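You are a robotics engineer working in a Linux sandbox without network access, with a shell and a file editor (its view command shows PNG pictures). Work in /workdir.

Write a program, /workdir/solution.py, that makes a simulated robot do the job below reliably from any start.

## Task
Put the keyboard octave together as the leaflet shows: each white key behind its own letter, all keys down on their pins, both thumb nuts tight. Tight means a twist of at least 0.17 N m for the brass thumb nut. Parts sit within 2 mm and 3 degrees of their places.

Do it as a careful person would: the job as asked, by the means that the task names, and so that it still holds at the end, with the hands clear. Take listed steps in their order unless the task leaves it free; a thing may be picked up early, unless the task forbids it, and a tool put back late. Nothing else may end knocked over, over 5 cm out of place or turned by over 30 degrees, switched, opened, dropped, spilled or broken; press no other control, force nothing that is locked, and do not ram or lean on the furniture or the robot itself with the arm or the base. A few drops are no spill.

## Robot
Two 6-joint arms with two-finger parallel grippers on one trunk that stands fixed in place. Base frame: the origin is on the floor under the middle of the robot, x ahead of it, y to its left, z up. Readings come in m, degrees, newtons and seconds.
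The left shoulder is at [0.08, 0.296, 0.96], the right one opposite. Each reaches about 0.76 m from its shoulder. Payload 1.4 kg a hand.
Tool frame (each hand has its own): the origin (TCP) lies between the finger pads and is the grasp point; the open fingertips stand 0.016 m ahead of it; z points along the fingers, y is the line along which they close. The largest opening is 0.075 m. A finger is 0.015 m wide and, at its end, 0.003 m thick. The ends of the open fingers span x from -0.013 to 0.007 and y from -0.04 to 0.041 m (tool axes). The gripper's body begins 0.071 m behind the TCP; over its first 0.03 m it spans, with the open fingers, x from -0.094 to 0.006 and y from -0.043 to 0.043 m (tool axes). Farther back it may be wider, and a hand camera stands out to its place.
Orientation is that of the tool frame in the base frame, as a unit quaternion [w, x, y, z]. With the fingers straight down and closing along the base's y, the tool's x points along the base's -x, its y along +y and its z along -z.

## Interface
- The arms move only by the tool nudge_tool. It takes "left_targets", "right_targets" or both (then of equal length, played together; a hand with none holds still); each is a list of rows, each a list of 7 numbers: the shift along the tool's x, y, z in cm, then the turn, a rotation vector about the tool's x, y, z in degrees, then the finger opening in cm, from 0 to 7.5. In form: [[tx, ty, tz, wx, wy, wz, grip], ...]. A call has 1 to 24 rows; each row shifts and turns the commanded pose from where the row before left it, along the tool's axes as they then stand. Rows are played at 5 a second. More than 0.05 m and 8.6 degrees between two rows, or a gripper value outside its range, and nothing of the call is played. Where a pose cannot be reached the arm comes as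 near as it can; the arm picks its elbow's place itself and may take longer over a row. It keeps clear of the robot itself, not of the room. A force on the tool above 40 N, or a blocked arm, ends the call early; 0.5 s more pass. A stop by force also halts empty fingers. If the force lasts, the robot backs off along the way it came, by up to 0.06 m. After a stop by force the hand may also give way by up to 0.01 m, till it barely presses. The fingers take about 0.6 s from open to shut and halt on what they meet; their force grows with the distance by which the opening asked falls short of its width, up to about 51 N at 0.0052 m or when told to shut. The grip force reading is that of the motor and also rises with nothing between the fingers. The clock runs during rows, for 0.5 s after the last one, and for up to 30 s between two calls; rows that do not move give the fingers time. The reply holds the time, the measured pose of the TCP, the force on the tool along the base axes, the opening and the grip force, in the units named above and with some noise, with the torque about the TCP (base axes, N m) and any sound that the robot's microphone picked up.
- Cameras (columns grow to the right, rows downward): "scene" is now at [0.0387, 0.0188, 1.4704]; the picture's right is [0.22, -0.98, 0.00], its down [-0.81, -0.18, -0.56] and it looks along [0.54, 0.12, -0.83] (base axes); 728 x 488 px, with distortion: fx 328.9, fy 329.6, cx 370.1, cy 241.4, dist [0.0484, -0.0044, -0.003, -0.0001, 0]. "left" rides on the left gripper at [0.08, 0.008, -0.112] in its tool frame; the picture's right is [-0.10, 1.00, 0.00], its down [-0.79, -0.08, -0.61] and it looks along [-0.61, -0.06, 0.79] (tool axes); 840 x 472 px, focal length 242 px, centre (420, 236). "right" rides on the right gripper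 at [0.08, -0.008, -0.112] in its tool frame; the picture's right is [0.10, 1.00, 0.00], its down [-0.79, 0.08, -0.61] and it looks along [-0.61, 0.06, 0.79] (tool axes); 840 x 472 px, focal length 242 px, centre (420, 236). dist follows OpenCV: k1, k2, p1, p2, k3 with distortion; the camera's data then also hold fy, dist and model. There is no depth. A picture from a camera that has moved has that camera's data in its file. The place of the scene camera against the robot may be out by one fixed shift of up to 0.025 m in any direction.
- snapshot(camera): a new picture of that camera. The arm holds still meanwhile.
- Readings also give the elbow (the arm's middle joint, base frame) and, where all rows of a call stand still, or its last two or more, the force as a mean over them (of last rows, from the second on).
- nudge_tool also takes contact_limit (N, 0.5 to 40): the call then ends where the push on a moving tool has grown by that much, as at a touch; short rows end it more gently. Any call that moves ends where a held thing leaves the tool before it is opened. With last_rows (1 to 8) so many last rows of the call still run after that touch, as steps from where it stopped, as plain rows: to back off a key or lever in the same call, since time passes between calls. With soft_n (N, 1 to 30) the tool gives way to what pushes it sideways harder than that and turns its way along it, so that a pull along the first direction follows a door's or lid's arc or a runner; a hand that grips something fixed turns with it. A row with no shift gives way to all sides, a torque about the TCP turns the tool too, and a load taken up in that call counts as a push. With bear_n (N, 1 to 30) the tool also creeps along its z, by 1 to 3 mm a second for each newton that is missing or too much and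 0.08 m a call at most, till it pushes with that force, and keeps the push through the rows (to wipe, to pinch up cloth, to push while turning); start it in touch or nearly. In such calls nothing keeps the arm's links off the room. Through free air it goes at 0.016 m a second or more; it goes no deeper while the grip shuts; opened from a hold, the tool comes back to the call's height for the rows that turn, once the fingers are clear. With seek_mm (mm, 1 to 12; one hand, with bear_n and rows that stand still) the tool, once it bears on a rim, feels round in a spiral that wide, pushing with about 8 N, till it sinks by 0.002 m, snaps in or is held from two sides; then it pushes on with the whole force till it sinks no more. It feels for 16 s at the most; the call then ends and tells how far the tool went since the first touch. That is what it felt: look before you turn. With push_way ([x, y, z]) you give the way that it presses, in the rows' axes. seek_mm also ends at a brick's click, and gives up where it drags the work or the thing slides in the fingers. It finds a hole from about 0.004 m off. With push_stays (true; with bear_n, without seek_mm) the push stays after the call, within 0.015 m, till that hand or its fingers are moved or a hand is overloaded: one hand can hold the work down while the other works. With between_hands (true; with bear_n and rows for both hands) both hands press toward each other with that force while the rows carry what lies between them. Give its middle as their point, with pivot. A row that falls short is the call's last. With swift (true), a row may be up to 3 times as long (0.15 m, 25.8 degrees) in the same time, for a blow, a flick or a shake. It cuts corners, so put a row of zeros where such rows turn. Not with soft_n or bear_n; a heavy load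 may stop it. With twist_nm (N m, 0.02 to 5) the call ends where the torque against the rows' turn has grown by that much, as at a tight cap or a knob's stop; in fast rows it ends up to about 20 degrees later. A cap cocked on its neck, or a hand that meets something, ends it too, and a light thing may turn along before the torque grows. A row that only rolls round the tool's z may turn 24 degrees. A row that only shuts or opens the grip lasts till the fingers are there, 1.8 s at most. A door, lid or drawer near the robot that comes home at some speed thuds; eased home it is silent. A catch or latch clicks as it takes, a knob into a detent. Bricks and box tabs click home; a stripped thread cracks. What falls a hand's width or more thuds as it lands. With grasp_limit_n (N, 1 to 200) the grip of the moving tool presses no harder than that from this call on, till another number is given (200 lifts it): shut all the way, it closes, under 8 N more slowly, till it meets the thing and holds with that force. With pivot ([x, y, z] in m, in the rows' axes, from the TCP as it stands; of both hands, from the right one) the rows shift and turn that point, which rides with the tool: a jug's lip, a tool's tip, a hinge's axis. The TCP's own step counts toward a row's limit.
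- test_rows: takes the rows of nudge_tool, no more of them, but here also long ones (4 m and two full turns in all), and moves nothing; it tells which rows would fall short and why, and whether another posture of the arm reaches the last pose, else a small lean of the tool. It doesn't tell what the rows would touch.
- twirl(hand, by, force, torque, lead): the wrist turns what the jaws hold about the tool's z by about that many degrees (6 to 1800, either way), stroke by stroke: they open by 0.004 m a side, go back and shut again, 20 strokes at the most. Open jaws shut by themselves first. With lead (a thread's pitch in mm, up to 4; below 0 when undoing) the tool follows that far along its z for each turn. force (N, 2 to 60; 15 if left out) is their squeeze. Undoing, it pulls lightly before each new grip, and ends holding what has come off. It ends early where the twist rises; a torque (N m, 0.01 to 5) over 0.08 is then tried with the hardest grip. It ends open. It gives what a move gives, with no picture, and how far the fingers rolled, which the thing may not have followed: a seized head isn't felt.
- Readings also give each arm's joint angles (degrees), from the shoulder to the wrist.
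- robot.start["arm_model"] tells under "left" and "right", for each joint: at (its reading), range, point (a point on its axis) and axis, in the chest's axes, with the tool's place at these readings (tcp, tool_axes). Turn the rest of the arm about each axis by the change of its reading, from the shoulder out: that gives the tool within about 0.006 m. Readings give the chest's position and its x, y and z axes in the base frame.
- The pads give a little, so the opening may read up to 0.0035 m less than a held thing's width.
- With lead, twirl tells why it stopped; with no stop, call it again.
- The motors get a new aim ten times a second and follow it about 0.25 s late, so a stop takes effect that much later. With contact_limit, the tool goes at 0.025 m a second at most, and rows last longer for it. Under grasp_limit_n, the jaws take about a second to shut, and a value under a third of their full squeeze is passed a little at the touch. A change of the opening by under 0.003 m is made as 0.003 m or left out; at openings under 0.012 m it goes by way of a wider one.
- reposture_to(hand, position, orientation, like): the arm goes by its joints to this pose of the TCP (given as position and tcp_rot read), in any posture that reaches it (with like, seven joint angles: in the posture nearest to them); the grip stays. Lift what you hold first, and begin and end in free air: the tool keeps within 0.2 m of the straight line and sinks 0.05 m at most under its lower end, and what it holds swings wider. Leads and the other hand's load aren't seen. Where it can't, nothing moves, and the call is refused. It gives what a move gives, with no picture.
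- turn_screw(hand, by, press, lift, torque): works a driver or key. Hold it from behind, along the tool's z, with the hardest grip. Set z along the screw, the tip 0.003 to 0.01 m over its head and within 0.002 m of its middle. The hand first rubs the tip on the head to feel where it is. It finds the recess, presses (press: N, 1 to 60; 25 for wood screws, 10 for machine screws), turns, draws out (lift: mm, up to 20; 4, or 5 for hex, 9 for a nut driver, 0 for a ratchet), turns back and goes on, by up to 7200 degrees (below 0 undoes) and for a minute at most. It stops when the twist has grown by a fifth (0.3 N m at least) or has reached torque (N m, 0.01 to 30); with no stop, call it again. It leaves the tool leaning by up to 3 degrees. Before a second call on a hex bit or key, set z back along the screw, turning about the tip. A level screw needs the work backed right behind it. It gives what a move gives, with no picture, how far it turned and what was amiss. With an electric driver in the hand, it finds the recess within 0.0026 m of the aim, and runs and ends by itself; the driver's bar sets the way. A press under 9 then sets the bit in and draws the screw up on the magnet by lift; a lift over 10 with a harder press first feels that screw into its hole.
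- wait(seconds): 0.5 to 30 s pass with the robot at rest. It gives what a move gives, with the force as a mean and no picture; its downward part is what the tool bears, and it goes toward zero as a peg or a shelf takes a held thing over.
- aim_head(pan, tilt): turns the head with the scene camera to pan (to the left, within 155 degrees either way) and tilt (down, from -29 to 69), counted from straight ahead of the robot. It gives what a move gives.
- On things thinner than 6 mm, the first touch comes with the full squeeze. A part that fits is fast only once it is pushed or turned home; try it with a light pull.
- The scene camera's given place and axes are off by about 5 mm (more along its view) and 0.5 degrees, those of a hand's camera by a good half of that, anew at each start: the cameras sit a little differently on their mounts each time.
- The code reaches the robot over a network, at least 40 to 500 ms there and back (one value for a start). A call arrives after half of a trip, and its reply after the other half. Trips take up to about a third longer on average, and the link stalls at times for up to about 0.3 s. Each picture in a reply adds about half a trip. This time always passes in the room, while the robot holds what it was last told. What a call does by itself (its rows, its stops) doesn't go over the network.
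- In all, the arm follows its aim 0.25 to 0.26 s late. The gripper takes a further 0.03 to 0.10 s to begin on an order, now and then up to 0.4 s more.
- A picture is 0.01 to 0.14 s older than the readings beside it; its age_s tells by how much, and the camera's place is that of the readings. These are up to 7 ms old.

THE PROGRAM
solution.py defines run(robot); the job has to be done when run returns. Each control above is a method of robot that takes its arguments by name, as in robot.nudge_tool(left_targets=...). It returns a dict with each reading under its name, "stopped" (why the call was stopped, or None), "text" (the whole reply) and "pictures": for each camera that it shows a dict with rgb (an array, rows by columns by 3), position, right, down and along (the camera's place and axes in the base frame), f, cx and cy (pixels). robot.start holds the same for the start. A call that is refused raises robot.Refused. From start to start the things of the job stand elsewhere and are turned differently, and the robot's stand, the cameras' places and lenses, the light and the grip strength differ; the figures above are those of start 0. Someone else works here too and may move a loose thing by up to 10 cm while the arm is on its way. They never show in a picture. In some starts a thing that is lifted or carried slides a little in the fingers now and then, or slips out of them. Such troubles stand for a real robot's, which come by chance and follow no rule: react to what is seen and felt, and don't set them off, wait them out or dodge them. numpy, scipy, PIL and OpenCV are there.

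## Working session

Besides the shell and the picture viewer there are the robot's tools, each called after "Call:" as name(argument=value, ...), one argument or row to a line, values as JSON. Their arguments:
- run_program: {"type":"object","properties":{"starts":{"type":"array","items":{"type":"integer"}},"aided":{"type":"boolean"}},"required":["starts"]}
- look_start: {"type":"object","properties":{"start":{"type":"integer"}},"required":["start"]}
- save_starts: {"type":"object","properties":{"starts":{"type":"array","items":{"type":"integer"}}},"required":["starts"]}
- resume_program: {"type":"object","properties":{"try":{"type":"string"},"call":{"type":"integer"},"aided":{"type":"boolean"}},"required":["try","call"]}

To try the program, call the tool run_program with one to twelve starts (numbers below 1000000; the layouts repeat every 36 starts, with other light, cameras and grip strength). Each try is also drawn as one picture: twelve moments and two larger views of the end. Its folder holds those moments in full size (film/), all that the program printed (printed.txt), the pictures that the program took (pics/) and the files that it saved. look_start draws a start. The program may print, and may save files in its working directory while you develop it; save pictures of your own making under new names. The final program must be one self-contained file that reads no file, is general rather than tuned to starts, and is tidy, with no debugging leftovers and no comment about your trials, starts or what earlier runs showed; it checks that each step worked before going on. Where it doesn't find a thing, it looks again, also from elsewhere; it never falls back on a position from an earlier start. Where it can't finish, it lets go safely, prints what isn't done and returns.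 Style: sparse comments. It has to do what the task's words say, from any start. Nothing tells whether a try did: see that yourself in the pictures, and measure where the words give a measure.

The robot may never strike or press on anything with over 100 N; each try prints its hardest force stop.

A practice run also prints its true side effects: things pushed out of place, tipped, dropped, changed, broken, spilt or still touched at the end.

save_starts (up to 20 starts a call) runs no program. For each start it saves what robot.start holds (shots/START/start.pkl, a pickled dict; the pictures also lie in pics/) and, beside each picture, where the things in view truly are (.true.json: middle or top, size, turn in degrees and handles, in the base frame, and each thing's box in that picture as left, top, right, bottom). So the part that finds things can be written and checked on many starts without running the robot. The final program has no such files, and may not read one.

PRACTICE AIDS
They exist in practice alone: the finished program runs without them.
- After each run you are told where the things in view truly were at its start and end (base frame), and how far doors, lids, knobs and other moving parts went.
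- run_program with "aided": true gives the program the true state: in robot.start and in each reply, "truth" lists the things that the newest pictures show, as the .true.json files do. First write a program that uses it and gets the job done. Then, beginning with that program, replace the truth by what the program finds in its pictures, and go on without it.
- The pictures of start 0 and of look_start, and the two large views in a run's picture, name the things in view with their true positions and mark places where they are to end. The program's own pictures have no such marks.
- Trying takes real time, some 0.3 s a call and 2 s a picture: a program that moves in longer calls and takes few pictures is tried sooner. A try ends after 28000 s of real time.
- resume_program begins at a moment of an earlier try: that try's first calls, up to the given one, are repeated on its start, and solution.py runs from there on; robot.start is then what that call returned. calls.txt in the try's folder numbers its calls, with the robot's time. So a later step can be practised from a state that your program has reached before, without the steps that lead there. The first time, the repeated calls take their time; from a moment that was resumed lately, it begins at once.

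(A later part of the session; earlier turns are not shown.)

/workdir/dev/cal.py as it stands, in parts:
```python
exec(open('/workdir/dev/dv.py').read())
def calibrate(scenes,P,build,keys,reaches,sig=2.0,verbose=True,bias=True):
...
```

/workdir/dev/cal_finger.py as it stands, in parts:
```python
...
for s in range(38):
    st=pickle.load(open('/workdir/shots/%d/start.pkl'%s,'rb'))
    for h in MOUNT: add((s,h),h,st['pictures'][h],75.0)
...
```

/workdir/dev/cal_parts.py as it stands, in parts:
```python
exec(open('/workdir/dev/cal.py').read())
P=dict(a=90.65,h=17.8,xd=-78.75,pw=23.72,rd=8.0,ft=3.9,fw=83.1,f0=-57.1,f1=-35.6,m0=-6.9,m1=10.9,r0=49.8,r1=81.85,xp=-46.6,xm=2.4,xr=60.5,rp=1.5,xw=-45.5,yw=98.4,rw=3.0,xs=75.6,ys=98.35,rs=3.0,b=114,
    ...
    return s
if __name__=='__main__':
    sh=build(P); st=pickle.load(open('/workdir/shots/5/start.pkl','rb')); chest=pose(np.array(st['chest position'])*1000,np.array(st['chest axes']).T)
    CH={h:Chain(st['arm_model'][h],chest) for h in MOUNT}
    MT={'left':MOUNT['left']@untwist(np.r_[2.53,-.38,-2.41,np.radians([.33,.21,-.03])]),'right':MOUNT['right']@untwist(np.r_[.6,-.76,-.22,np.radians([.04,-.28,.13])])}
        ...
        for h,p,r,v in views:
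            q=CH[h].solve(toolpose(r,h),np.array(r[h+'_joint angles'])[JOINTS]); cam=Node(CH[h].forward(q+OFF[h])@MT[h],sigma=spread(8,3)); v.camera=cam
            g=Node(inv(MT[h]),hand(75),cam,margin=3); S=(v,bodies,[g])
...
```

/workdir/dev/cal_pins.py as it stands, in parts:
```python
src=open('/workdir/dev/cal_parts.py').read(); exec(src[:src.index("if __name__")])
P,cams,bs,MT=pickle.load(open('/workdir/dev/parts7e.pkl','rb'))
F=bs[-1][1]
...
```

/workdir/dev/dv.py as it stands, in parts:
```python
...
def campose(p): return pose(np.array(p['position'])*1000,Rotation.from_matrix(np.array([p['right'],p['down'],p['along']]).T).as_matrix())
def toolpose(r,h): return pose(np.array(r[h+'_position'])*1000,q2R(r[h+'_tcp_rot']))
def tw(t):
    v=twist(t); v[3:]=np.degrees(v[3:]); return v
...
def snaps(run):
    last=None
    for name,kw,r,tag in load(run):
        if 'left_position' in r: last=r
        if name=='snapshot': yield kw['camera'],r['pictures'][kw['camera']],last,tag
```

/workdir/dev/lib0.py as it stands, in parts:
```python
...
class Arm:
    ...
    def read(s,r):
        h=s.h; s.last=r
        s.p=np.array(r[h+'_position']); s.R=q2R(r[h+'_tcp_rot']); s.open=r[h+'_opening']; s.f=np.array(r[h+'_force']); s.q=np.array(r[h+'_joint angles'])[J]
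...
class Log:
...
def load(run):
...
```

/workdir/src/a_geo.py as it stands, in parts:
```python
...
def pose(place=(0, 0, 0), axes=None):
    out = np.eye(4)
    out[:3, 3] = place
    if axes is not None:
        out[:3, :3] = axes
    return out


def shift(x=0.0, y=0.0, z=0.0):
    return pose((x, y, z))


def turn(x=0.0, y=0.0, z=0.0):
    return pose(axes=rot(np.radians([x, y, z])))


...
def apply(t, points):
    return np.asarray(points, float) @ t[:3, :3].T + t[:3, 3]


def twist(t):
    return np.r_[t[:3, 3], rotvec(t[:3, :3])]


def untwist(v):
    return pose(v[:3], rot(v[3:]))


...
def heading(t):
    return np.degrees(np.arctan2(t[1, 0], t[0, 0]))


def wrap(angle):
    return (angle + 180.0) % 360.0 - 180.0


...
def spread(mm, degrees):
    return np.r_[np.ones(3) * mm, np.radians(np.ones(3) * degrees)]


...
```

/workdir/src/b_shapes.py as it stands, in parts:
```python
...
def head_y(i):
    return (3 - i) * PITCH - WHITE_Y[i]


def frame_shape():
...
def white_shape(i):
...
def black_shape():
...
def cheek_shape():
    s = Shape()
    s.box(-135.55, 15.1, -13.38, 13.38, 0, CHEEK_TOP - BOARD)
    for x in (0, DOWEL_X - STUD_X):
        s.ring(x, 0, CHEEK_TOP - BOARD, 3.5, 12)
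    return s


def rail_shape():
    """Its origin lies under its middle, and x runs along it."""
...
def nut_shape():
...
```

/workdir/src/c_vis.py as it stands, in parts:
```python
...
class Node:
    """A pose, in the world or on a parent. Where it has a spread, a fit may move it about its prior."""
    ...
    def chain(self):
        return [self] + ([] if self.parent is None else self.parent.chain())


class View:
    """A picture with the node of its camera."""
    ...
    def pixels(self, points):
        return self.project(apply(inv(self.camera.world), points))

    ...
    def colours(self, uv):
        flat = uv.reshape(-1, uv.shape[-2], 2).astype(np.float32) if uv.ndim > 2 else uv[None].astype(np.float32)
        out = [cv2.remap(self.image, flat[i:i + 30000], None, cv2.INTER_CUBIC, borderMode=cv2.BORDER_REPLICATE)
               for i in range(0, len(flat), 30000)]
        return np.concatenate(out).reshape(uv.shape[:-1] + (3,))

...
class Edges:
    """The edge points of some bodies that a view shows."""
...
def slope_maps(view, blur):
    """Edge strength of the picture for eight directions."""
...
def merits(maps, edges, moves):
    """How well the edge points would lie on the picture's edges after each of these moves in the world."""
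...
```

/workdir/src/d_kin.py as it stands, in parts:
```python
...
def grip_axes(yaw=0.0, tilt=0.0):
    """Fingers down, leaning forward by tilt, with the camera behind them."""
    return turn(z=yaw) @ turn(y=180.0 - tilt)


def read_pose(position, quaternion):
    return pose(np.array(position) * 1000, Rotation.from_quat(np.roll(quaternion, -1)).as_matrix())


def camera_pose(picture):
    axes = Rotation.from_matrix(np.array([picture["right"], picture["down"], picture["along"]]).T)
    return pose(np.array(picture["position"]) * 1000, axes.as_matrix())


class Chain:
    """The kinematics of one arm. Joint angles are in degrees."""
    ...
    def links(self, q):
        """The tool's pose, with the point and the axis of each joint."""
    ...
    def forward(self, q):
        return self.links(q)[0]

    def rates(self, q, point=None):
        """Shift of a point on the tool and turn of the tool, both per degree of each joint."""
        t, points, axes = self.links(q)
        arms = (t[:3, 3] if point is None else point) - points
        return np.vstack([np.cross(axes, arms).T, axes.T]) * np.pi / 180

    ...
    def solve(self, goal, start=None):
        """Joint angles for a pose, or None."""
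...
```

```bash
cd /workdir; cat > dev/armfit.py <<'E'
exec(open('/workdir/dev/cal.py').read())
P,cams,bs,MT=pickle.load(open('/workdir/dev/parts7e.pkl','rb'))
st=pickle.load(open('/workdir/shots/5/start.pkl','rb')); chest=pose(np.array(st['chest position'])*1000,np.array(st['chest axes']).T)
log=load(7)
for hh in MT:
    c=Chain(st['arm_model'][hh],chest); play={}; qp=None; pl=np.zeros(6)
    for name,kw,r,tag in log:
        if hh+'_position' in r:
            q=c.solve(toolpose(r,hh),np.array(r[hh+'_joint angles'])[JOINTS])
            if qp is not None: pl=np.clip(pl+(q-qp)/0.5,-1,1)
            qp=q; play[r['t']]=pl.copy()
    def grav(q):
        t,pts,ax=c.links(q); com=[(pts[1]+pts[2])/2,(pts[2]+pts[3])/2,pts[4],apply(t,[-30,0,-110])]; m=[1.2,1.0,0.5,0.9]; first=[1,2,3,5]
        return np.array([sum(mm*9.81e-3*np.cross(cm-pts[j],[0,0,-1])@ax[j] for mm,cm,f in zip(m,com,first) if j<=f) for j in range(6)])
    D=[]
    for T,(h,p,r) in cams:
        if h==hh:
            q=c.solve(toolpose(r,h),np.array(r[h+'_joint angles'])[JOINTS]); D.append((q,T@inv(MT[h]),play[r['t']],grav(q)))
    g0=np.mean([d[3] for d in D],0); print('grav',g0,np.std([d[3] for d in D],0))
    K=np.r_[1,1,1,.01745,.01745,.01745]
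    def model(x,q,pl,g):
        t=c.forward(q+x[:6]+x[6:12]*(g-g0)+x[12:18]*pl+x[30:36]*(q-c.at)/50+x[36:42]*np.tanh(g/0.05))
        return untwist(x[18:24]*K)@t@untwist(x[24:30]*K)
    W=np.array([.5,.5,.5,.12,.12,.12])
    for name,sg in [('const',[3,0,0,1,0,0,0]),('+play',[3,0,.3,1,0,0,0]),('+grav',[3,.3,.3,1,0,0,0]),('+mount',[3,0,.3,1,1,0,0]),('+gsign',[3,0,.3,1,1,0,.3]),('+tilt',[3,0,.3,1,1,0,.3]),('+scale',[3,0,.3,1,1,.5,.3])]:
        s=np.repeat(sg,6).astype(float); s[18:21]*=20; s[21:24]*=0.5*(name=='+tilt'); s[27:30]*=0.3; z=np.zeros(42); act=np.nonzero(s)[0]
        def res(z): return np.concatenate([tw(inv(model(z*s,q,pl,g))@T)/W for q,T,pl,g in D])
        for it in range(3):
            e=res(z); Jm=np.stack([(res(z+0.01*np.eye(42)[k])-e)/0.01 for k in act],1); w=np.ones(len(e)) if it==0 else 1/np.sqrt(1+e**2/4)
            z[act]-=np.linalg.solve(Jm.T@(Jm*w[:,None])+np.eye(len(act)),Jm.T@(w*e)+z[act])
        e=res(z).reshape(-1,6)*W; x=z*s
        print(hh,name,'rms',e.std(0),'|',' '.join(str(x[6*i:6*i+6]) for i in range(7) if sg[i]),'| at home',(model(x,c.at,np.zeros(6),g0)-c.forward(c.at))[:3,3])
E
time OMP_NUM_THREADS=1 python3 dev/armfit.py
```

```text
grav [ 0.    8.01  4.29 -0.04 -0.    0.01] [0.   2.29 0.34 0.2  0.05 0.01]
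left const rms [1.69 1.39 1.35 0.23 0.26 0.24] | [-0.41  0.29  1.55 -6.55 -2.51  1.44] [-15.69   5.42  10.93   0.     0.     0.  ] | at home [ 3.81 -5.64  0.7 ]
left +play rms [1.74 1.33 1.33 0.22 0.24 0.16] | [-0.48  0.29  1.58 -6.58 -2.49  1.37] [-0.06 -0.01 -0.08 -0.04 -0.06  0.14] [-15.79   5.03  11.09   0.     0.     0.  ] | at home [ 3.83 -5.65  0.71]
left +grav rms [1.61 1.28 1.38 0.21 0.2  0.17] | [-0.46  0.37  1.9  -6.99 -2.49  1.38] [ 0.   -0.02  0.28  0.28  0.08  0.07] [-0.06 -0.01 -0.08 -0.01 -0.06  0.15] [-15.57   5.11  12.84   0.     0.     0.  ] | at home [ 4.38 -5.71  0.66]
left +mount rms [1.63 1.34 1.34 0.23 0.24 0.16] | [-0.45  0.25  1.54 -6.53 -2.49  1.35] [-0.07 -0.   -0.07 -0.05 -0.05  0.14] [-16.11   4.7    8.95   0.     0.     0.  ] [-0.6   0.56 -1.67 -0.01  0.06 -0.05] | at home [ 3.91 -5.38  0.62]
left +gsign rms [1.6  1.34 1.34 0.22 0.22 0.16] | [-0.43  0.25  1.59 -6.55 -2.51  1.33] [-0.06  0.01 -0.05 -0.03 -0.07  0.13] [-15.99   4.84  10.33   0.     0.     0.  ] [-0.48  0.62 -0.63 -0.04  0.03 -0.06] [ 0.   -0.    0.01  0.13 -0.01  0.3 ] | at home [ 4.07 -5.43  0.62]
left +tilt rms [1.59 1.35 1.08 0.19 0.22 0.16] | [-0.43  0.59  1.65 -6.87 -2.89  1.33] [-0.07  0.01 -0.02  0.03 -0.05  0.13] [-14.58  12.14   9.94   0.45  -0.09   0.08] [-0.45  0.53 -0.36  0.04  0.06 -0.05] [ 0.    0.    0.02  0.13 -0.02  0.23] | at home [ 4.63 -6.85  0.29]
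left +scale rms [1.57 1.24 1.13 0.21 0.2  0.18] | [-0.38 -0.82  1.44 -5.54 -2.52  1.37] [-0.09 -0.   -0.06 -0.03 -0.07  0.1 ] [-13.89   4.45   5.01   0.     0.     0.  ] [-0.86  0.5  -0.37 -0.04 -0.13 -0.05] [ 0.43  0.6   0.15 -0.21 -0.49  0.19] [ 0.   -0.01  0.01  0.09 -0.07 -0.24] | at home [ 2.55 -5.29  1.25]
grav [0.   9.41 4.76 0.2  0.   0.  ] [0.   1.77 0.26 0.2  0.05 0.  ]
right const rms [0.78 1.06 0.98 0.22 0.18 0.29] | [ 0.89  0.06  0.1   0.39  2.79 -1.99] [2.04 2.22 0.97 0.   0.   0.  ] | at home [ 2.47 -3.1  -0.92]
right +play rms [0.8  0.79 0.87 0.2  0.18 0.19] | [ 0.98  0.25 -0.06  0.37  2.8  -1.94] [-0.14 -0.02  0.02  0.02 -0.09  0.16] [1.61 1.41 1.56 0.   0.   0.  ] | at home [ 2.19 -3.   -0.76]
right +grav rms [0.73 0.75 0.76 0.17 0.16 0.18] | [ 0.95 -0.23  0.2   0.58  2.79 -1.98] [ 0.    0.06 -0.03  0.51 -0.33 -0.01] [-0.13 -0.03  0.02  0.06 -0.09  0.17] [ 2.82  2.19 -0.6   0.    0.    0.  ] | at home [ 2.17 -3.8  -1.13]
right +mount rms [0.76 0.79 0.86 0.2  0.17 0.19] | [ 0.95  0.23  0.01  0.34  2.88 -1.94] [-0.15 -0.02  0.02  0.03 -0.08  0.16] [1.83 1.82 0.24 0.   0.   0.  ] [-0.13  0.06 -1.55 -0.11 -0.01 -0.02] | at home [ 2.7  -2.85 -0.76]
right +gsign rms [0.7  0.76 0.83 0.16 0.17 0.19] | [ 0.99  0.28  0.14  0.03  2.87 -1.91] [-0.14 -0.02  0.02  0.07 -0.09  0.16] [1.82 1.48 1.82 0.   0.   0.  ] [ 0.02  0.02 -0.88 -0.08  0.02 -0.02] [ 0.    0.    0.    0.16 -0.09 -0.16] | at home [ 2.4  -3.   -0.71]
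right +tilt rms [0.57 0.75 0.42 0.08 0.13 0.14] | [ 0.84  1.31  0.14 -0.08  2.26 -1.87] [-0.13 -0.02  0.03  0.09 -0.05  0.16] [20.9  -1.07  0.37 -0.13 -1.19  0.09] [-0.02 -0.09 -0.46 -0.07  0.09 -0.01] [ 0.    0.01  0.    0.17  0.02 -0.18] | at home [ 1.4  -2.23 -2.7 ]
right +scale rms [0.68 0.74 0.74 0.17 0.15 0.17] | [ 1.03 -0.59 -0.01  0.87  2.83 -1.87] [-0.13 -0.04  0.02  0.06 -0.1   0.13] [ 3.24  2.33 -3.45  0.    0.    0.  ] [-0.14  0.04 -0.81 -0.05  0.   -0.02] [ 0.16  0.6   0.15 -0.07  0.01  0.11] [ 0.   -0.01 -0.    0.13 -0.09 -0.15] | at home [ 1.8  -3.96 -0.18]
real	0m5.793s
user	0m5.767s
sys	0m0.024s
```

```bash
cd /workdir; cat > dev/rt.py <<'E'
import sys,glob,time,pickle
sys.path.insert(0,'/workdir/dev')
for _f in sorted(glob.glob('/workdir/src/*.py')): exec(compile(open(_f).read(),_f,'exec'))
from lib0 import Log
np.set_printoptions(suppress=True,linewidth=220,precision=2)
class RawArm:
    def __init__(s,robot,h):
        s.r,s.h=robot,h; st=robot.start
        s.chain=Chain(st['arm_model'][h],pose(np.array(st['chest position'])*1000,np.array(st['chest axes']).T)); s.read(st); s.cmd=s.q.copy(); s.g=7.5
    def read(s,r):
        s.last=r; s.T=read_pose(r[s.h+'_position'],r[s.h+'_tcp_rot']); s.q=s.chain.solve(s.T,np.array(r[s.h+'_joint angles'])[JOINTS])
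    def play(s,qs,**kw):
        rows=[]
        for q in qs:
            d=twist(inv(s.chain.forward(s.cmd))@s.chain.forward(q)); s.cmd=np.array(q,float)
            rows.append([*map(float,d[:3]/10),*map(float,np.degrees(d[3:])),s.g])
        for i in range(0,len(rows),24):
            r=s.r.nudge_tool(**{s.h+'_targets':rows[i:i+24]},**kw); s.read(r)
            if r['stopped']: print('STOP',r['stopped'])
    def go(s,q):
        n=int(np.abs(q-s.cmd).max()/2.5)+1; s.play([s.cmd+(q-s.cmd)*(i+1)/n for i in range(n)])
E
cat > solution.py <<'E'
exec(open('/workdir/dev/rt.py').read())
def run(robot):
    robot=Log(robot); rng=np.random.default_rng(0)
    for h,y in (('left',150),('right',-100)):
        A=RawArm(robot,h); q0=A.chain.solve(shift(460,y,860)@grip_axes(0,20)); A.go(q0); print(h,q0)
        band=np.array([0.4,1.5,1.0,1.1,0.85,0.75]); sg=np.array([1,1,-1,1,1,1])*np.sign(A.chain.axes@(A.chain.axes[1]+UP+[1,0,0]))
        for name,hi,lo,n,per in [('a',1.2,0.0,22,1),('b',0.8,0.2,22,1),('c',1.6,0.0,12,1),('d',2.0,0.4,22,1),('e',0.8,-0.2,22,2)]:
            E=[];t0=A.last['t']
            for k in range(8):
                q=q0+rng.uniform(-.7,.7,6); qs=[]
                for i in range(n):
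                    a=band+(hi+(lo-hi)*i/(n-1))*np.array([.6,1,1,1,1,1]); s=(-1)**(i//per)
                    qs.append(q+s*sg*a*(0.5 if i==0 else 1))
                A.play(qs+[q,q],swift=True); E.append(A.q-q)
            E=np.array(E); P=E@A.chain.rates(q0)[:3].T
            print(name,'mean',E.mean(0),'std',E.std(0),'mm',P.std(0),'dt',(A.last['t']-t0)/8)
        A.go(A.chain.at)
E
```

```text
(no output)
```

Call:
run_program(
  starts=[5],
)

```text
start 5: the program ran to its end; ended at 412 s after 84 calls; force stops 0; side effects: none; picture: runs/009_start5/film.png
truly, at the start (base frame, m): red dot key middle [0.336, 0.336, 0.748], turned -90.0 degrees; orange dot key middle [0.522, 0.404, 0.748], turned -94.0 degrees; yellow dot key middle [0.323, 0.448, 0.748], turned -84.0 degrees; green dot key middle [0.323, 0.294, 0.748], turned -91.0 degrees; teal dot key middle [0.514, 0.349, 0.748], turned -94.0 degrees; blue dot key middle [0.518, 0.303, 0.748], turned -91.0 degrees; purple dot key middle [0.309, 0.396, 0.748], turned -91.0 degrees; black key middle [0.301, -0.04, 0.754], turned -91.0 degrees; black key middle [0.352, -0.076, 0.754], turned -94.0 degrees; black key middle [0.289, -0.133, 0.754], turned -79.0 degrees; black key middle [0.294, -0.173, 0.754], turned -89.0 degrees; black key middle [0.314, -0.253, 0.754], turned -67.0 degrees; cheek block middle [0.499, -0.044, 0.751], turned -94.0 degrees; cheek block middle [0.506, -0.134, 0.751], turned -89.0 degrees; stop rail middle [0.241, 0.147, 0.746], turned 80.0 degrees; brass thumb nut middle [0.432, -0.221, 0.747], turned -104.0 degrees
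truly, at the end (base frame, m): red dot key middle [0.336, 0.336, 0.748], turned -90.0 degrees; orange dot key middle [0.522, 0.404, 0.748], turned -94.0 degrees; yellow dot key middle [0.323, 0.448, 0.748], turned -84.0 degrees; green dot key middle [0.323, 0.294, 0.748], turned -91.0 degrees; teal dot key middle [0.514, 0.349, 0.748], turned -94.0 degrees; blue dot key middle [0.518, 0.303, 0.748], turned -91.0 degrees; purple dot key middle [0.309, 0.396, 0.748], turned -91.0 degrees; black key middle [0.301, -0.04, 0.754], turned -91.0 degrees; black key middle [0.352, -0.076, 0.754], turned -94.0 degrees; black key middle [0.289, -0.133, 0.754], turned -79.0 degrees; black key middle [0.294, -0.173, 0.754], turned -89.0 degrees; black key middle [0.314, -0.253, 0.754], turned -67.0 degrees; cheek block middle [0.499, -0.044, 0.751], turned -94.0 degrees; cheek block middle [0.506, -0.134, 0.751], turned -89.0 degrees; stop rail middle [0.241, 0.147, 0.746], turned 80.0 degrees; brass thumb nut middle [0.432, -0.221, 0.747], turned -104.0 degrees
left [21.32 30.07 93.95 37.26 97.15 20.13]
a mean [ 0.02 -0.14  0.24  0.22 -0.13 -0.03] std [0.1  0.29 0.19 0.18 0.19 0.06] mm [1.51 0.92 2.48] dt 5.375
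b mean [-0.03 -0.14  0.18  0.3  -0.12  0.06] std [0.11 0.43 0.32 0.19 0.22 0.07] mm [2.17 1.37 3.67] dt 5.375000000000001
c mean [0.17 0.04 0.16 0.41 0.03 0.2 ] std [0.11 0.32 0.25 0.21 0.19 0.09] mm [1.88 0.98 2.53] dt 3.362499999999999
d mean [ 0.04 -0.14  0.27  0.32  0.05  0.12] std [0.04 0.34 0.13 0.12 0.1  0.07] mm [0.96 0.6  2.5 ] dt 5.375000000000002
e mean [0.   0.19 0.12 0.35 0.   0.11] std [0.09 0.09 0.19 0.16 0.07 0.1 ] mm [0.47 0.61 0.7 ] dt 5.399999999999999
right [27.48 34.62 86.6  40.89 99.08 26.05]
a mean [ 0.    0.14  0.22  0.01 -0.03  0.11] std [0.18 0.24 0.2  0.13 0.12 0.12] mm [1.12 1.21 1.69] dt 5.375
b mean [-0.12  0.13  0.64 -0.1  -0.03 -0.09] std [0.18 0.32 0.2  0.19 0.1  0.18] mm [1.04 1.71 2.68] dt 5.362500000000001
c mean [-0.14 -0.13  0.71 -0.22 -0.15 -0.03] std [0.11 0.29 0.19 0.19 0.12 0.11] mm [1.34 1.06 2.48] dt 3.362499999999997
d mean [-0.17 -0.32  0.82 -0.41 -0.15 -0.13] std [0.1  0.25 0.19 0.19 0.05 0.07] mm [1.56 0.46 2.17] dt 5.375
e mean [-0.17  0.01  0.67 -0.35 -0.07 -0.15] std [0.06 0.08 0.23 0.12 0.06 0.06] mm [1.1  0.41 0.99] dt 5.362500000000004
```

```bash
cd /workdir; cat > dev/truthfit.py <<'E'
exec(open('/workdir/dev/dv.py').read())
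SH={**{i:white_shape(i) for i in range(7)},'black':black_shape(),'cheek':cheek_shape(),'rail':rail_shape(),'nut':nut_shape(),'frame':frame_shape()}
COL=['red','orange','yellow','green','teal','blue','purple']
def truth_parts(things):
    out=[]
    for t in things:
        n=t['name']; c=np.array(t['centre'])*1000; yaw=t['yaw']+90
        if 'dot' in n: k=COL.index(n.split()[0]); off=(-53.4,head_y(k))
        else: k=[x for x in('black','cheek','rail','nut','frame') if x in n][0]; off={'black':(-29.9,0),'cheek':(-60.2,0)}.get(k,(0,0))
        if k=='rail': yaw+=90
        out.append((k,shift(c[0],c[1],TABLE)@turn(z=yaw)@shift(-off[0],-off[1])))
    return out
if __name__=='__main__':
    res={}; cols={}
    for s in range(38):
        st=pickle.load(open('/workdir/shots/%d/start.pkl'%s,'rb')); p=st['pictures']['scene']; cam=Node(camera_pose(p),sigma=spread(12,0.7)); v=View(p,cam)
        tp=truth_parts(json.load(open(glob.glob('/workdir/shots/%d/pics/*scene.true.json'%s)[0]))['things'])
        bodies=[Node(T,SH[k]) for k,T in tp]; S=(v,bodies,[]); maps=slope_maps(v,0.8)
        moves=np.array([shift(x,y) for x in np.arange(-40,41,2.) for y in np.arange(-40,41,2.)]); m=merits(maps,Edges(*S),moves)
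        cam.local=inv(moves[m.argmax()])@cam.local; fit([S],(3,2,1.5))
        F=Node(shift(550,30,TABLE),SH['frame'],sigma=np.r_[20,20,.01,1e-4,1e-4,.05])
        c=np.mean([T[:2,3] for k,T in tp if k in range(7)],0); F.local=shift(c[0]-30,c[1]-240,TABLE)
        for st_,n in ((4,25),(1.5,6)):
            moves=np.array([shift(x,y) for x in np.arange(-n,n+1)*st_ for y in np.arange(-n,n+1)*st_]); m=merits(maps,Edges(v,[F]),moves); F.local=moves[m.argmax()]@F.local
        F.prior=F.local.copy(); cam.sigma=None; fit([(v,[F],[])],(3,2,1.5))
        fl=[int(abs(wrap(heading(T)))>90) for k,T in tp if k!='rail' and k!='nut']
        print(s,'cam',(cam.local-camera_pose(p))[:3,3].round(0),'frame',F.local[:2,3].round(0),'%.1f'%heading(F.local),'%.2f'%F.score,'parts %.2f'%np.mean([b.score for b in bodies]),''.join(map(str,fl)),'rail',[(T[:2,3]-F.local[:2,3]).round(0) for k,T in tp if k=='rail'],st['head pan, tilt'])
        res[s]=(cam.local,F.local,tp)
    pickle.dump(res,open('/workdir/dev/layouts.pkl','wb'))
E
time OMP_NUM_THREADS=1 python3 dev/truthfit.py
```

```text
0 cam [ -4. -12.   1.] frame [600. 120.] 0.1 0.94 parts 0.77 00000000000010 rail [array([-175.,   30.])] [12.5, 56.1]
1 cam [-8. -8. -8.] frame [601.  70.] -0.0 0.95 parts 0.90 00000000000010 rail [array([-169.,  -15.])] [6.1, 45.1]
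2 cam [11. -9.  4.] frame [501. -35.] 0.0 0.88 parts 0.52 00000100001000 rail [array([-164.,   22.])] [-4.2, 61.1]
3 cam [  8. -21.   3.] frame [602.  64.] -0.5 0.79 parts 0.49 00000000000100 rail [array([-197.,   27.])] [8.3, 57.3]
4 cam [ 33. -12.  10.] frame [451. 115.] 0.1 0.89 parts 0.61 00001000000011 rail [array([-144.,  -29.])] [14.9, 64.0]
5 cam [18. 17.  1.] frame [452. 119.] 0.1 0.79 parts 0.57 00000000000000 rail [array([-211.,   28.])] [8.9, 62.8]
6 cam [-18.  -0.  -9.] frame [500. -30.] 0.2 0.69 parts 0.80 00000000000001 rail [array([-145.,  -17.])] [11.9, 64.5]
7 cam [-14.   5.  -4.] frame [450.  20.] 0.3 0.89 parts 0.75 00000000000000 rail [array([-156.,   22.])] [3.8, 62.6]
8 cam [  5. -13.   0.] frame [552. 115.] 0.1 0.82 parts 0.65 00000000000010 rail [array([-199.,   11.])] [18.8, 54.1]
9 cam [10.  4. -9.] frame [500.  20.] 0.2 0.82 parts 0.83 00000000000010 rail [array([-174.,    9.])] [-0.1, 59.6]
10 cam [  6. -17.  -4.] frame [551. -30.] 0.0 0.92 parts 0.90 00000000000000 rail [array([-163.,  -34.])] [-4.7, 50.9]
11 cam [-1. 14. -4.] frame [600. -30.] 0.0 0.98 parts 0.89 00000000000000 rail [array([-177.,  -22.])] [12.1, 59.9]
12 cam [ 8. -8. -5.] frame [451. -30.] 0.1 0.69 parts 0.69 00000000000000 rail [array([-169.,   20.])] [-1.4, 60.6]
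13 cam [-10. -12.   0.] frame [600. -35.] -0.0 0.90 parts 0.71 00000000000000 rail [array([-129.,  -25.])] [-0.7, 65.7]
14 cam [-17.  -4.  -3.] frame [550.  20.] 0.1 0.77 parts 0.71 00000000000100 rail [array([-173.,   19.])] [-0.6, 56.3]
15 cam [ -2. -15.  -0.] frame [600.  70.] 0.1 0.76 parts 0.76 00000000000000 rail [array([-183.,  -32.])] [15.6, 65.7]
16 cam [16.  1.  2.] frame [601.  66.] -0.2 0.93 parts 0.68 00000000000010 rail [array([-172.,  -25.])] [-11.4, 52.2]
17 cam [ 4. -0. -3.] frame [451.  19.] 0.1 0.76 parts 0.58 00000000000000 rail [array([-175.,   32.])] [-1.5, 62.2]
18 cam [ 15. -28.   9.] frame [501. 114.] -0.5 0.88 parts 0.65 00000000000001 rail [array([-146.,   33.])] [10.0, 60.0]
19 cam [ 8. 19. -9.] frame [500. -81.] 0.3 0.91 parts 0.81 00000000000000 rail [array([-191.,    4.])] [-16.6, 56.6]
20 cam [ 2. 11. -6.] frame [500.  70.] -0.1 0.83 parts 0.74 00000000000000 rail [array([-170.,  -30.])] [2.9, 63.1]
21 cam [ 9. 16. -4.] frame [601.  70.] 0.2 0.93 parts 0.80 00000000000011 rail [array([-221.,  -85.])] [3.2, 57.2]
22 cam [ 7. -2.  1.] frame [500. -80.] 0.2 0.88 parts 0.73 00000000000000 rail [array([-179.,    3.])] [-15.2, 60.8]
23 cam [-1. -6. -2.] frame [551. -30.] 0.3 0.86 parts 0.62 00000000000000 rail [array([-167.,  -30.])] [-2.3, 52.8]
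24 cam [ -1.  15. -10.] frame [450.  70.] 0.0 0.89 parts 0.76 00000000000000 rail [array([-138.,  -22.])] [5.8, 61.9]
25 cam [ 2. -6. -0.] frame [452. -33.] -0.0 0.79 parts 0.58 00000000100000 rail [array([-202.,    4.])] [9.7, 57.5]
26 cam [11. -0. -4.] frame [551. -30.] 0.2 0.93 parts 0.67 01000000000010 rail [array([-178.,   20.])] [-3.4, 59.1]
27 cam [ 8.  1. -2.] frame [601. -30.] 0.2 0.94 parts 0.77 00000000000010 rail [array([-147.,  -16.])] [-7.1, 54.8]
28 cam [-2.  4.  5.] frame [501.  16.] 0.2 0.72 parts 0.61 00000000000000 rail [array([-126.,    1.])] [-6.5, 60.6]
29 cam [-12.  -5.   1.] frame [552. -81.] 0.1 0.89 parts 0.62 01000000000000 rail [array([-143.,   20.])] [-0.9, 57.1]
30 cam [ -8. -16. -10.] frame [451. -30.] -0.1 0.79 parts 0.75 00000000000101 rail [array([-196.,  -12.])] [-1.5, 62.5]
31 cam [ 4. -4. -3.] frame [602. -32.] 0.1 0.92 parts 0.64 00000000000000 rail [array([-154.,   21.])] [-14.2, 48.6]
32 cam [-13.   6.   7.] frame [554. 115.] 0.1 0.87 parts 0.65 00000000000011 rail [array([-163.,  -20.])] [11.0, 66.1]
33 cam [ 9. -3. -0.] frame [551. 120.] 0.1 0.93 parts 0.74 00000000000000 rail [array([-166.,    4.])] [10.8, 59.0]
34 cam [-11.   7.   2.] frame [451.  18.] 0.1 0.93 parts 0.49 00000000000000 rail [array([-161.,   -6.])] [1.1, 61.8]
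35 cam [ 6.  3. -6.] frame [500. -30.] 0.0 0.82 parts 0.71 00000000000011 rail [array([-187.,  -13.])] [-7.8, 60.2]
36 cam [-6. -6. -8.] frame [601. 120.] 0.1 0.94 parts 0.81 00000000000010 rail [array([-176.,   30.])] [7.7, 56.5]
37 cam [ -8. -14.   1.] frame [601.  74.] -0.4 0.81 parts 0.62 00000000000010 rail [array([-169.,  -19.])] [9.6, 47.7]
real	0m36.525s
user	0m29.626s
sys	0m6.826s
```

```bash
cd /workdir; cat > /tmp/s.py <<'E'
src=open('/workdir/dev/truthfit.py').read(); exec(src[:src.index("if __name__")])
res=pickle.load(open('/workdir/dev/layouts.pkl','rb')); C={}
for s,(cam,F,tp) in res.items():
    st=pickle.load(open('/workdir/shots/%d/start.pkl'%s,'rb')); v=View(st['pictures']['scene'],Node(cam))
    X,Y=np.meshgrid(np.arange(-230,130,4.),np.arange(-400,130,4.)); c=v.colours(v.pixels(apply(F,np.stack([X,Y,0*X],-1)))).reshape(-1,3); table=np.median(c,0)
    def add(k,T,pts):
        c=v.colours(v.pixels(apply(T,pts))); C.setdefault(k,[]).append(np.median(np.log((c.clip(0)+6)/(table+6)),0))
    C.setdefault('tablergb',[]).append(table); C.setdefault('table',[]).extend(np.log((c[::97].clip(0)+6)/(table+6)))
    for k,T in tp:
        b=Node(T,SH[k],sigma=np.r_[1,1,.01,1e-4,1e-4,.01]); fit([(v,[b],[])],(2,1.5)); T=b.local
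        if b.score<0.7: continue
        if k in range(7): add('white',T,[(x,0,16) for x in range(-90,-15,5)]); add('dot%d'%k,T,[(-110.45+5*np.cos(a),head_y(k)+5*np.sin(a),16) for a in range(12)])
        elif k=='black': add(k,T,[(x,0,27) for x in range(-75,-10,5)])
        elif k=='cheek': add(k,T,[(x,0,21) for x in range(-110,-10,5)])
        elif k=='rail': add(k,T,[(x,0,12) for x in range(-80,80,5)])
        elif k=='nut': add(k,T,[(7*np.cos(a),7*np.sin(a),14) for a in range(12)])
    add('felt',F,[(-46,y,25) for y in range(-70,70,5)]); add('board',F,[(30,y,21) for y in range(-90,90,5)])
    for k in range(7): add('fdot%d'%k,F,[(-78.5+5*np.cos(a),(3-k)*23.6+5*np.sin(a),21) for a in range(12)])
for k,c in sorted(C.items()):
    c=np.array(c); l=c.mean(1); f=np.c_[l,c[:,0]-c[:,1],c[:,1]-c[:,2]]
    if k=='tablergb': f=c
    print('%9s %4d'%(k,len(c)),'med',np.median(f,0),'p5',np.percentile(f,5,axis=0),'p95',np.percentile(f,95,axis=0))
E
OMP_NUM_THREADS=1 python3 /tmp/s.py
```

```text
    black  117 med [-0.29 -0.28 -0.26] p5 [-0.83 -0.32 -0.32] p95 [-0.12 -0.09 -0.05]
    board   38 med [-0.14 -0.05 -0.16] p5 [-0.27 -0.09 -0.2 ] p95 [-0.06 -0.01 -0.01]
    cheek   39 med [0.01 0.1  0.03] p5 [-0.09  0.04 -0.04] p95 [0.15 0.13 0.13]
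     dot0   28 med [ 0.54 -0.11 -0.22] p5 [ 0.4  -0.19 -0.31] p95 [ 0.66 -0.02 -0.11]
     dot1   19 med [ 0.79 -0.23 -0.13] p5 [ 0.67 -0.29 -0.23] p95 [ 0.87 -0.13  0.01]
     dot2   30 med [ 0.77 -0.3  -0.06] p5 [ 0.68 -0.36 -0.14] p95 [ 0.94 -0.23  0.11]
     dot3   35 med [ 0.54 -0.47 -0.1 ] p5 [ 0.38 -0.51 -0.22] p95 [ 0.69 -0.41  0.01]
     dot4   10 med [ 0.72 -0.47 -0.31] p5 [ 0.63 -0.53 -0.36] p95 [ 0.81 -0.44 -0.14]
     dot5   16 med [ 0.63 -0.41 -0.42] p5 [ 0.27 -0.44 -0.47] p95 [ 0.75 -0.36 -0.23]
     dot6   31 med [ 0.63 -0.29 -0.37] p5 [ 0.52 -0.33 -0.43] p95 [ 0.77 -0.25 -0.25]
    fdot0   38 med [ 0.49 -0.05 -0.27] p5 [ 0.17 -0.35 -0.33] p95 [ 0.63 -0.   -0.14]
    fdot1   38 med [ 0.65 -0.13 -0.11] p5 [ 0.46 -0.23 -0.22] p95 [ 0.76 -0.08  0.02]
    fdot2   38 med [ 0.74 -0.26 -0.  ] p5 [ 0.66 -0.33 -0.13] p95 [ 0.87 -0.22  0.09]
    fdot3   38 med [ 0.54 -0.45 -0.14] p5 [ 0.41 -0.49 -0.21] p95 [ 0.68 -0.39 -0.01]
    fdot4   38 med [ 0.54 -0.5  -0.31] p5 [ 0.49 -0.54 -0.37] p95 [ 0.7  -0.44 -0.16]
    fdot5   38 med [ 0.45 -0.38 -0.48] p5 [ 0.38 -0.41 -0.55] p95 [ 0.6  -0.34 -0.34]
    fdot6   38 med [ 0.6  -0.24 -0.41] p5 [ 0.51 -0.27 -0.48] p95 [ 0.74 -0.21 -0.26]
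     felt   38 med [-0.18  0.42 -0.34] p5 [-0.28  0.33 -0.38] p95 [-0.07  0.49 -0.2 ]
      nut   19 med [ 0.17 -0.12  0.45] p5 [-0.05 -0.15  0.37] p95 [ 0.41 -0.07  0.54]
     rail   38 med [ 0.32 -0.08  0.09] p5 [ 0.24 -0.11  0.03] p95 [ 0.42 -0.02  0.22]
    table 4712 med [-0.01 -0.02  0.04] p5 [-0.52 -0.34 -0.32] p95 [0.29 0.29 0.21]
 tablergb   38 med [122.42  77.81  56.92] p5 [96.69 63.83 41.51] p95 [155.84 102.42  71.49]
    white  169 med [ 0.92 -0.35 -0.23] p5 [ 0.82 -0.41 -0.33] p95 [ 1.06 -0.3  -0.07]
```

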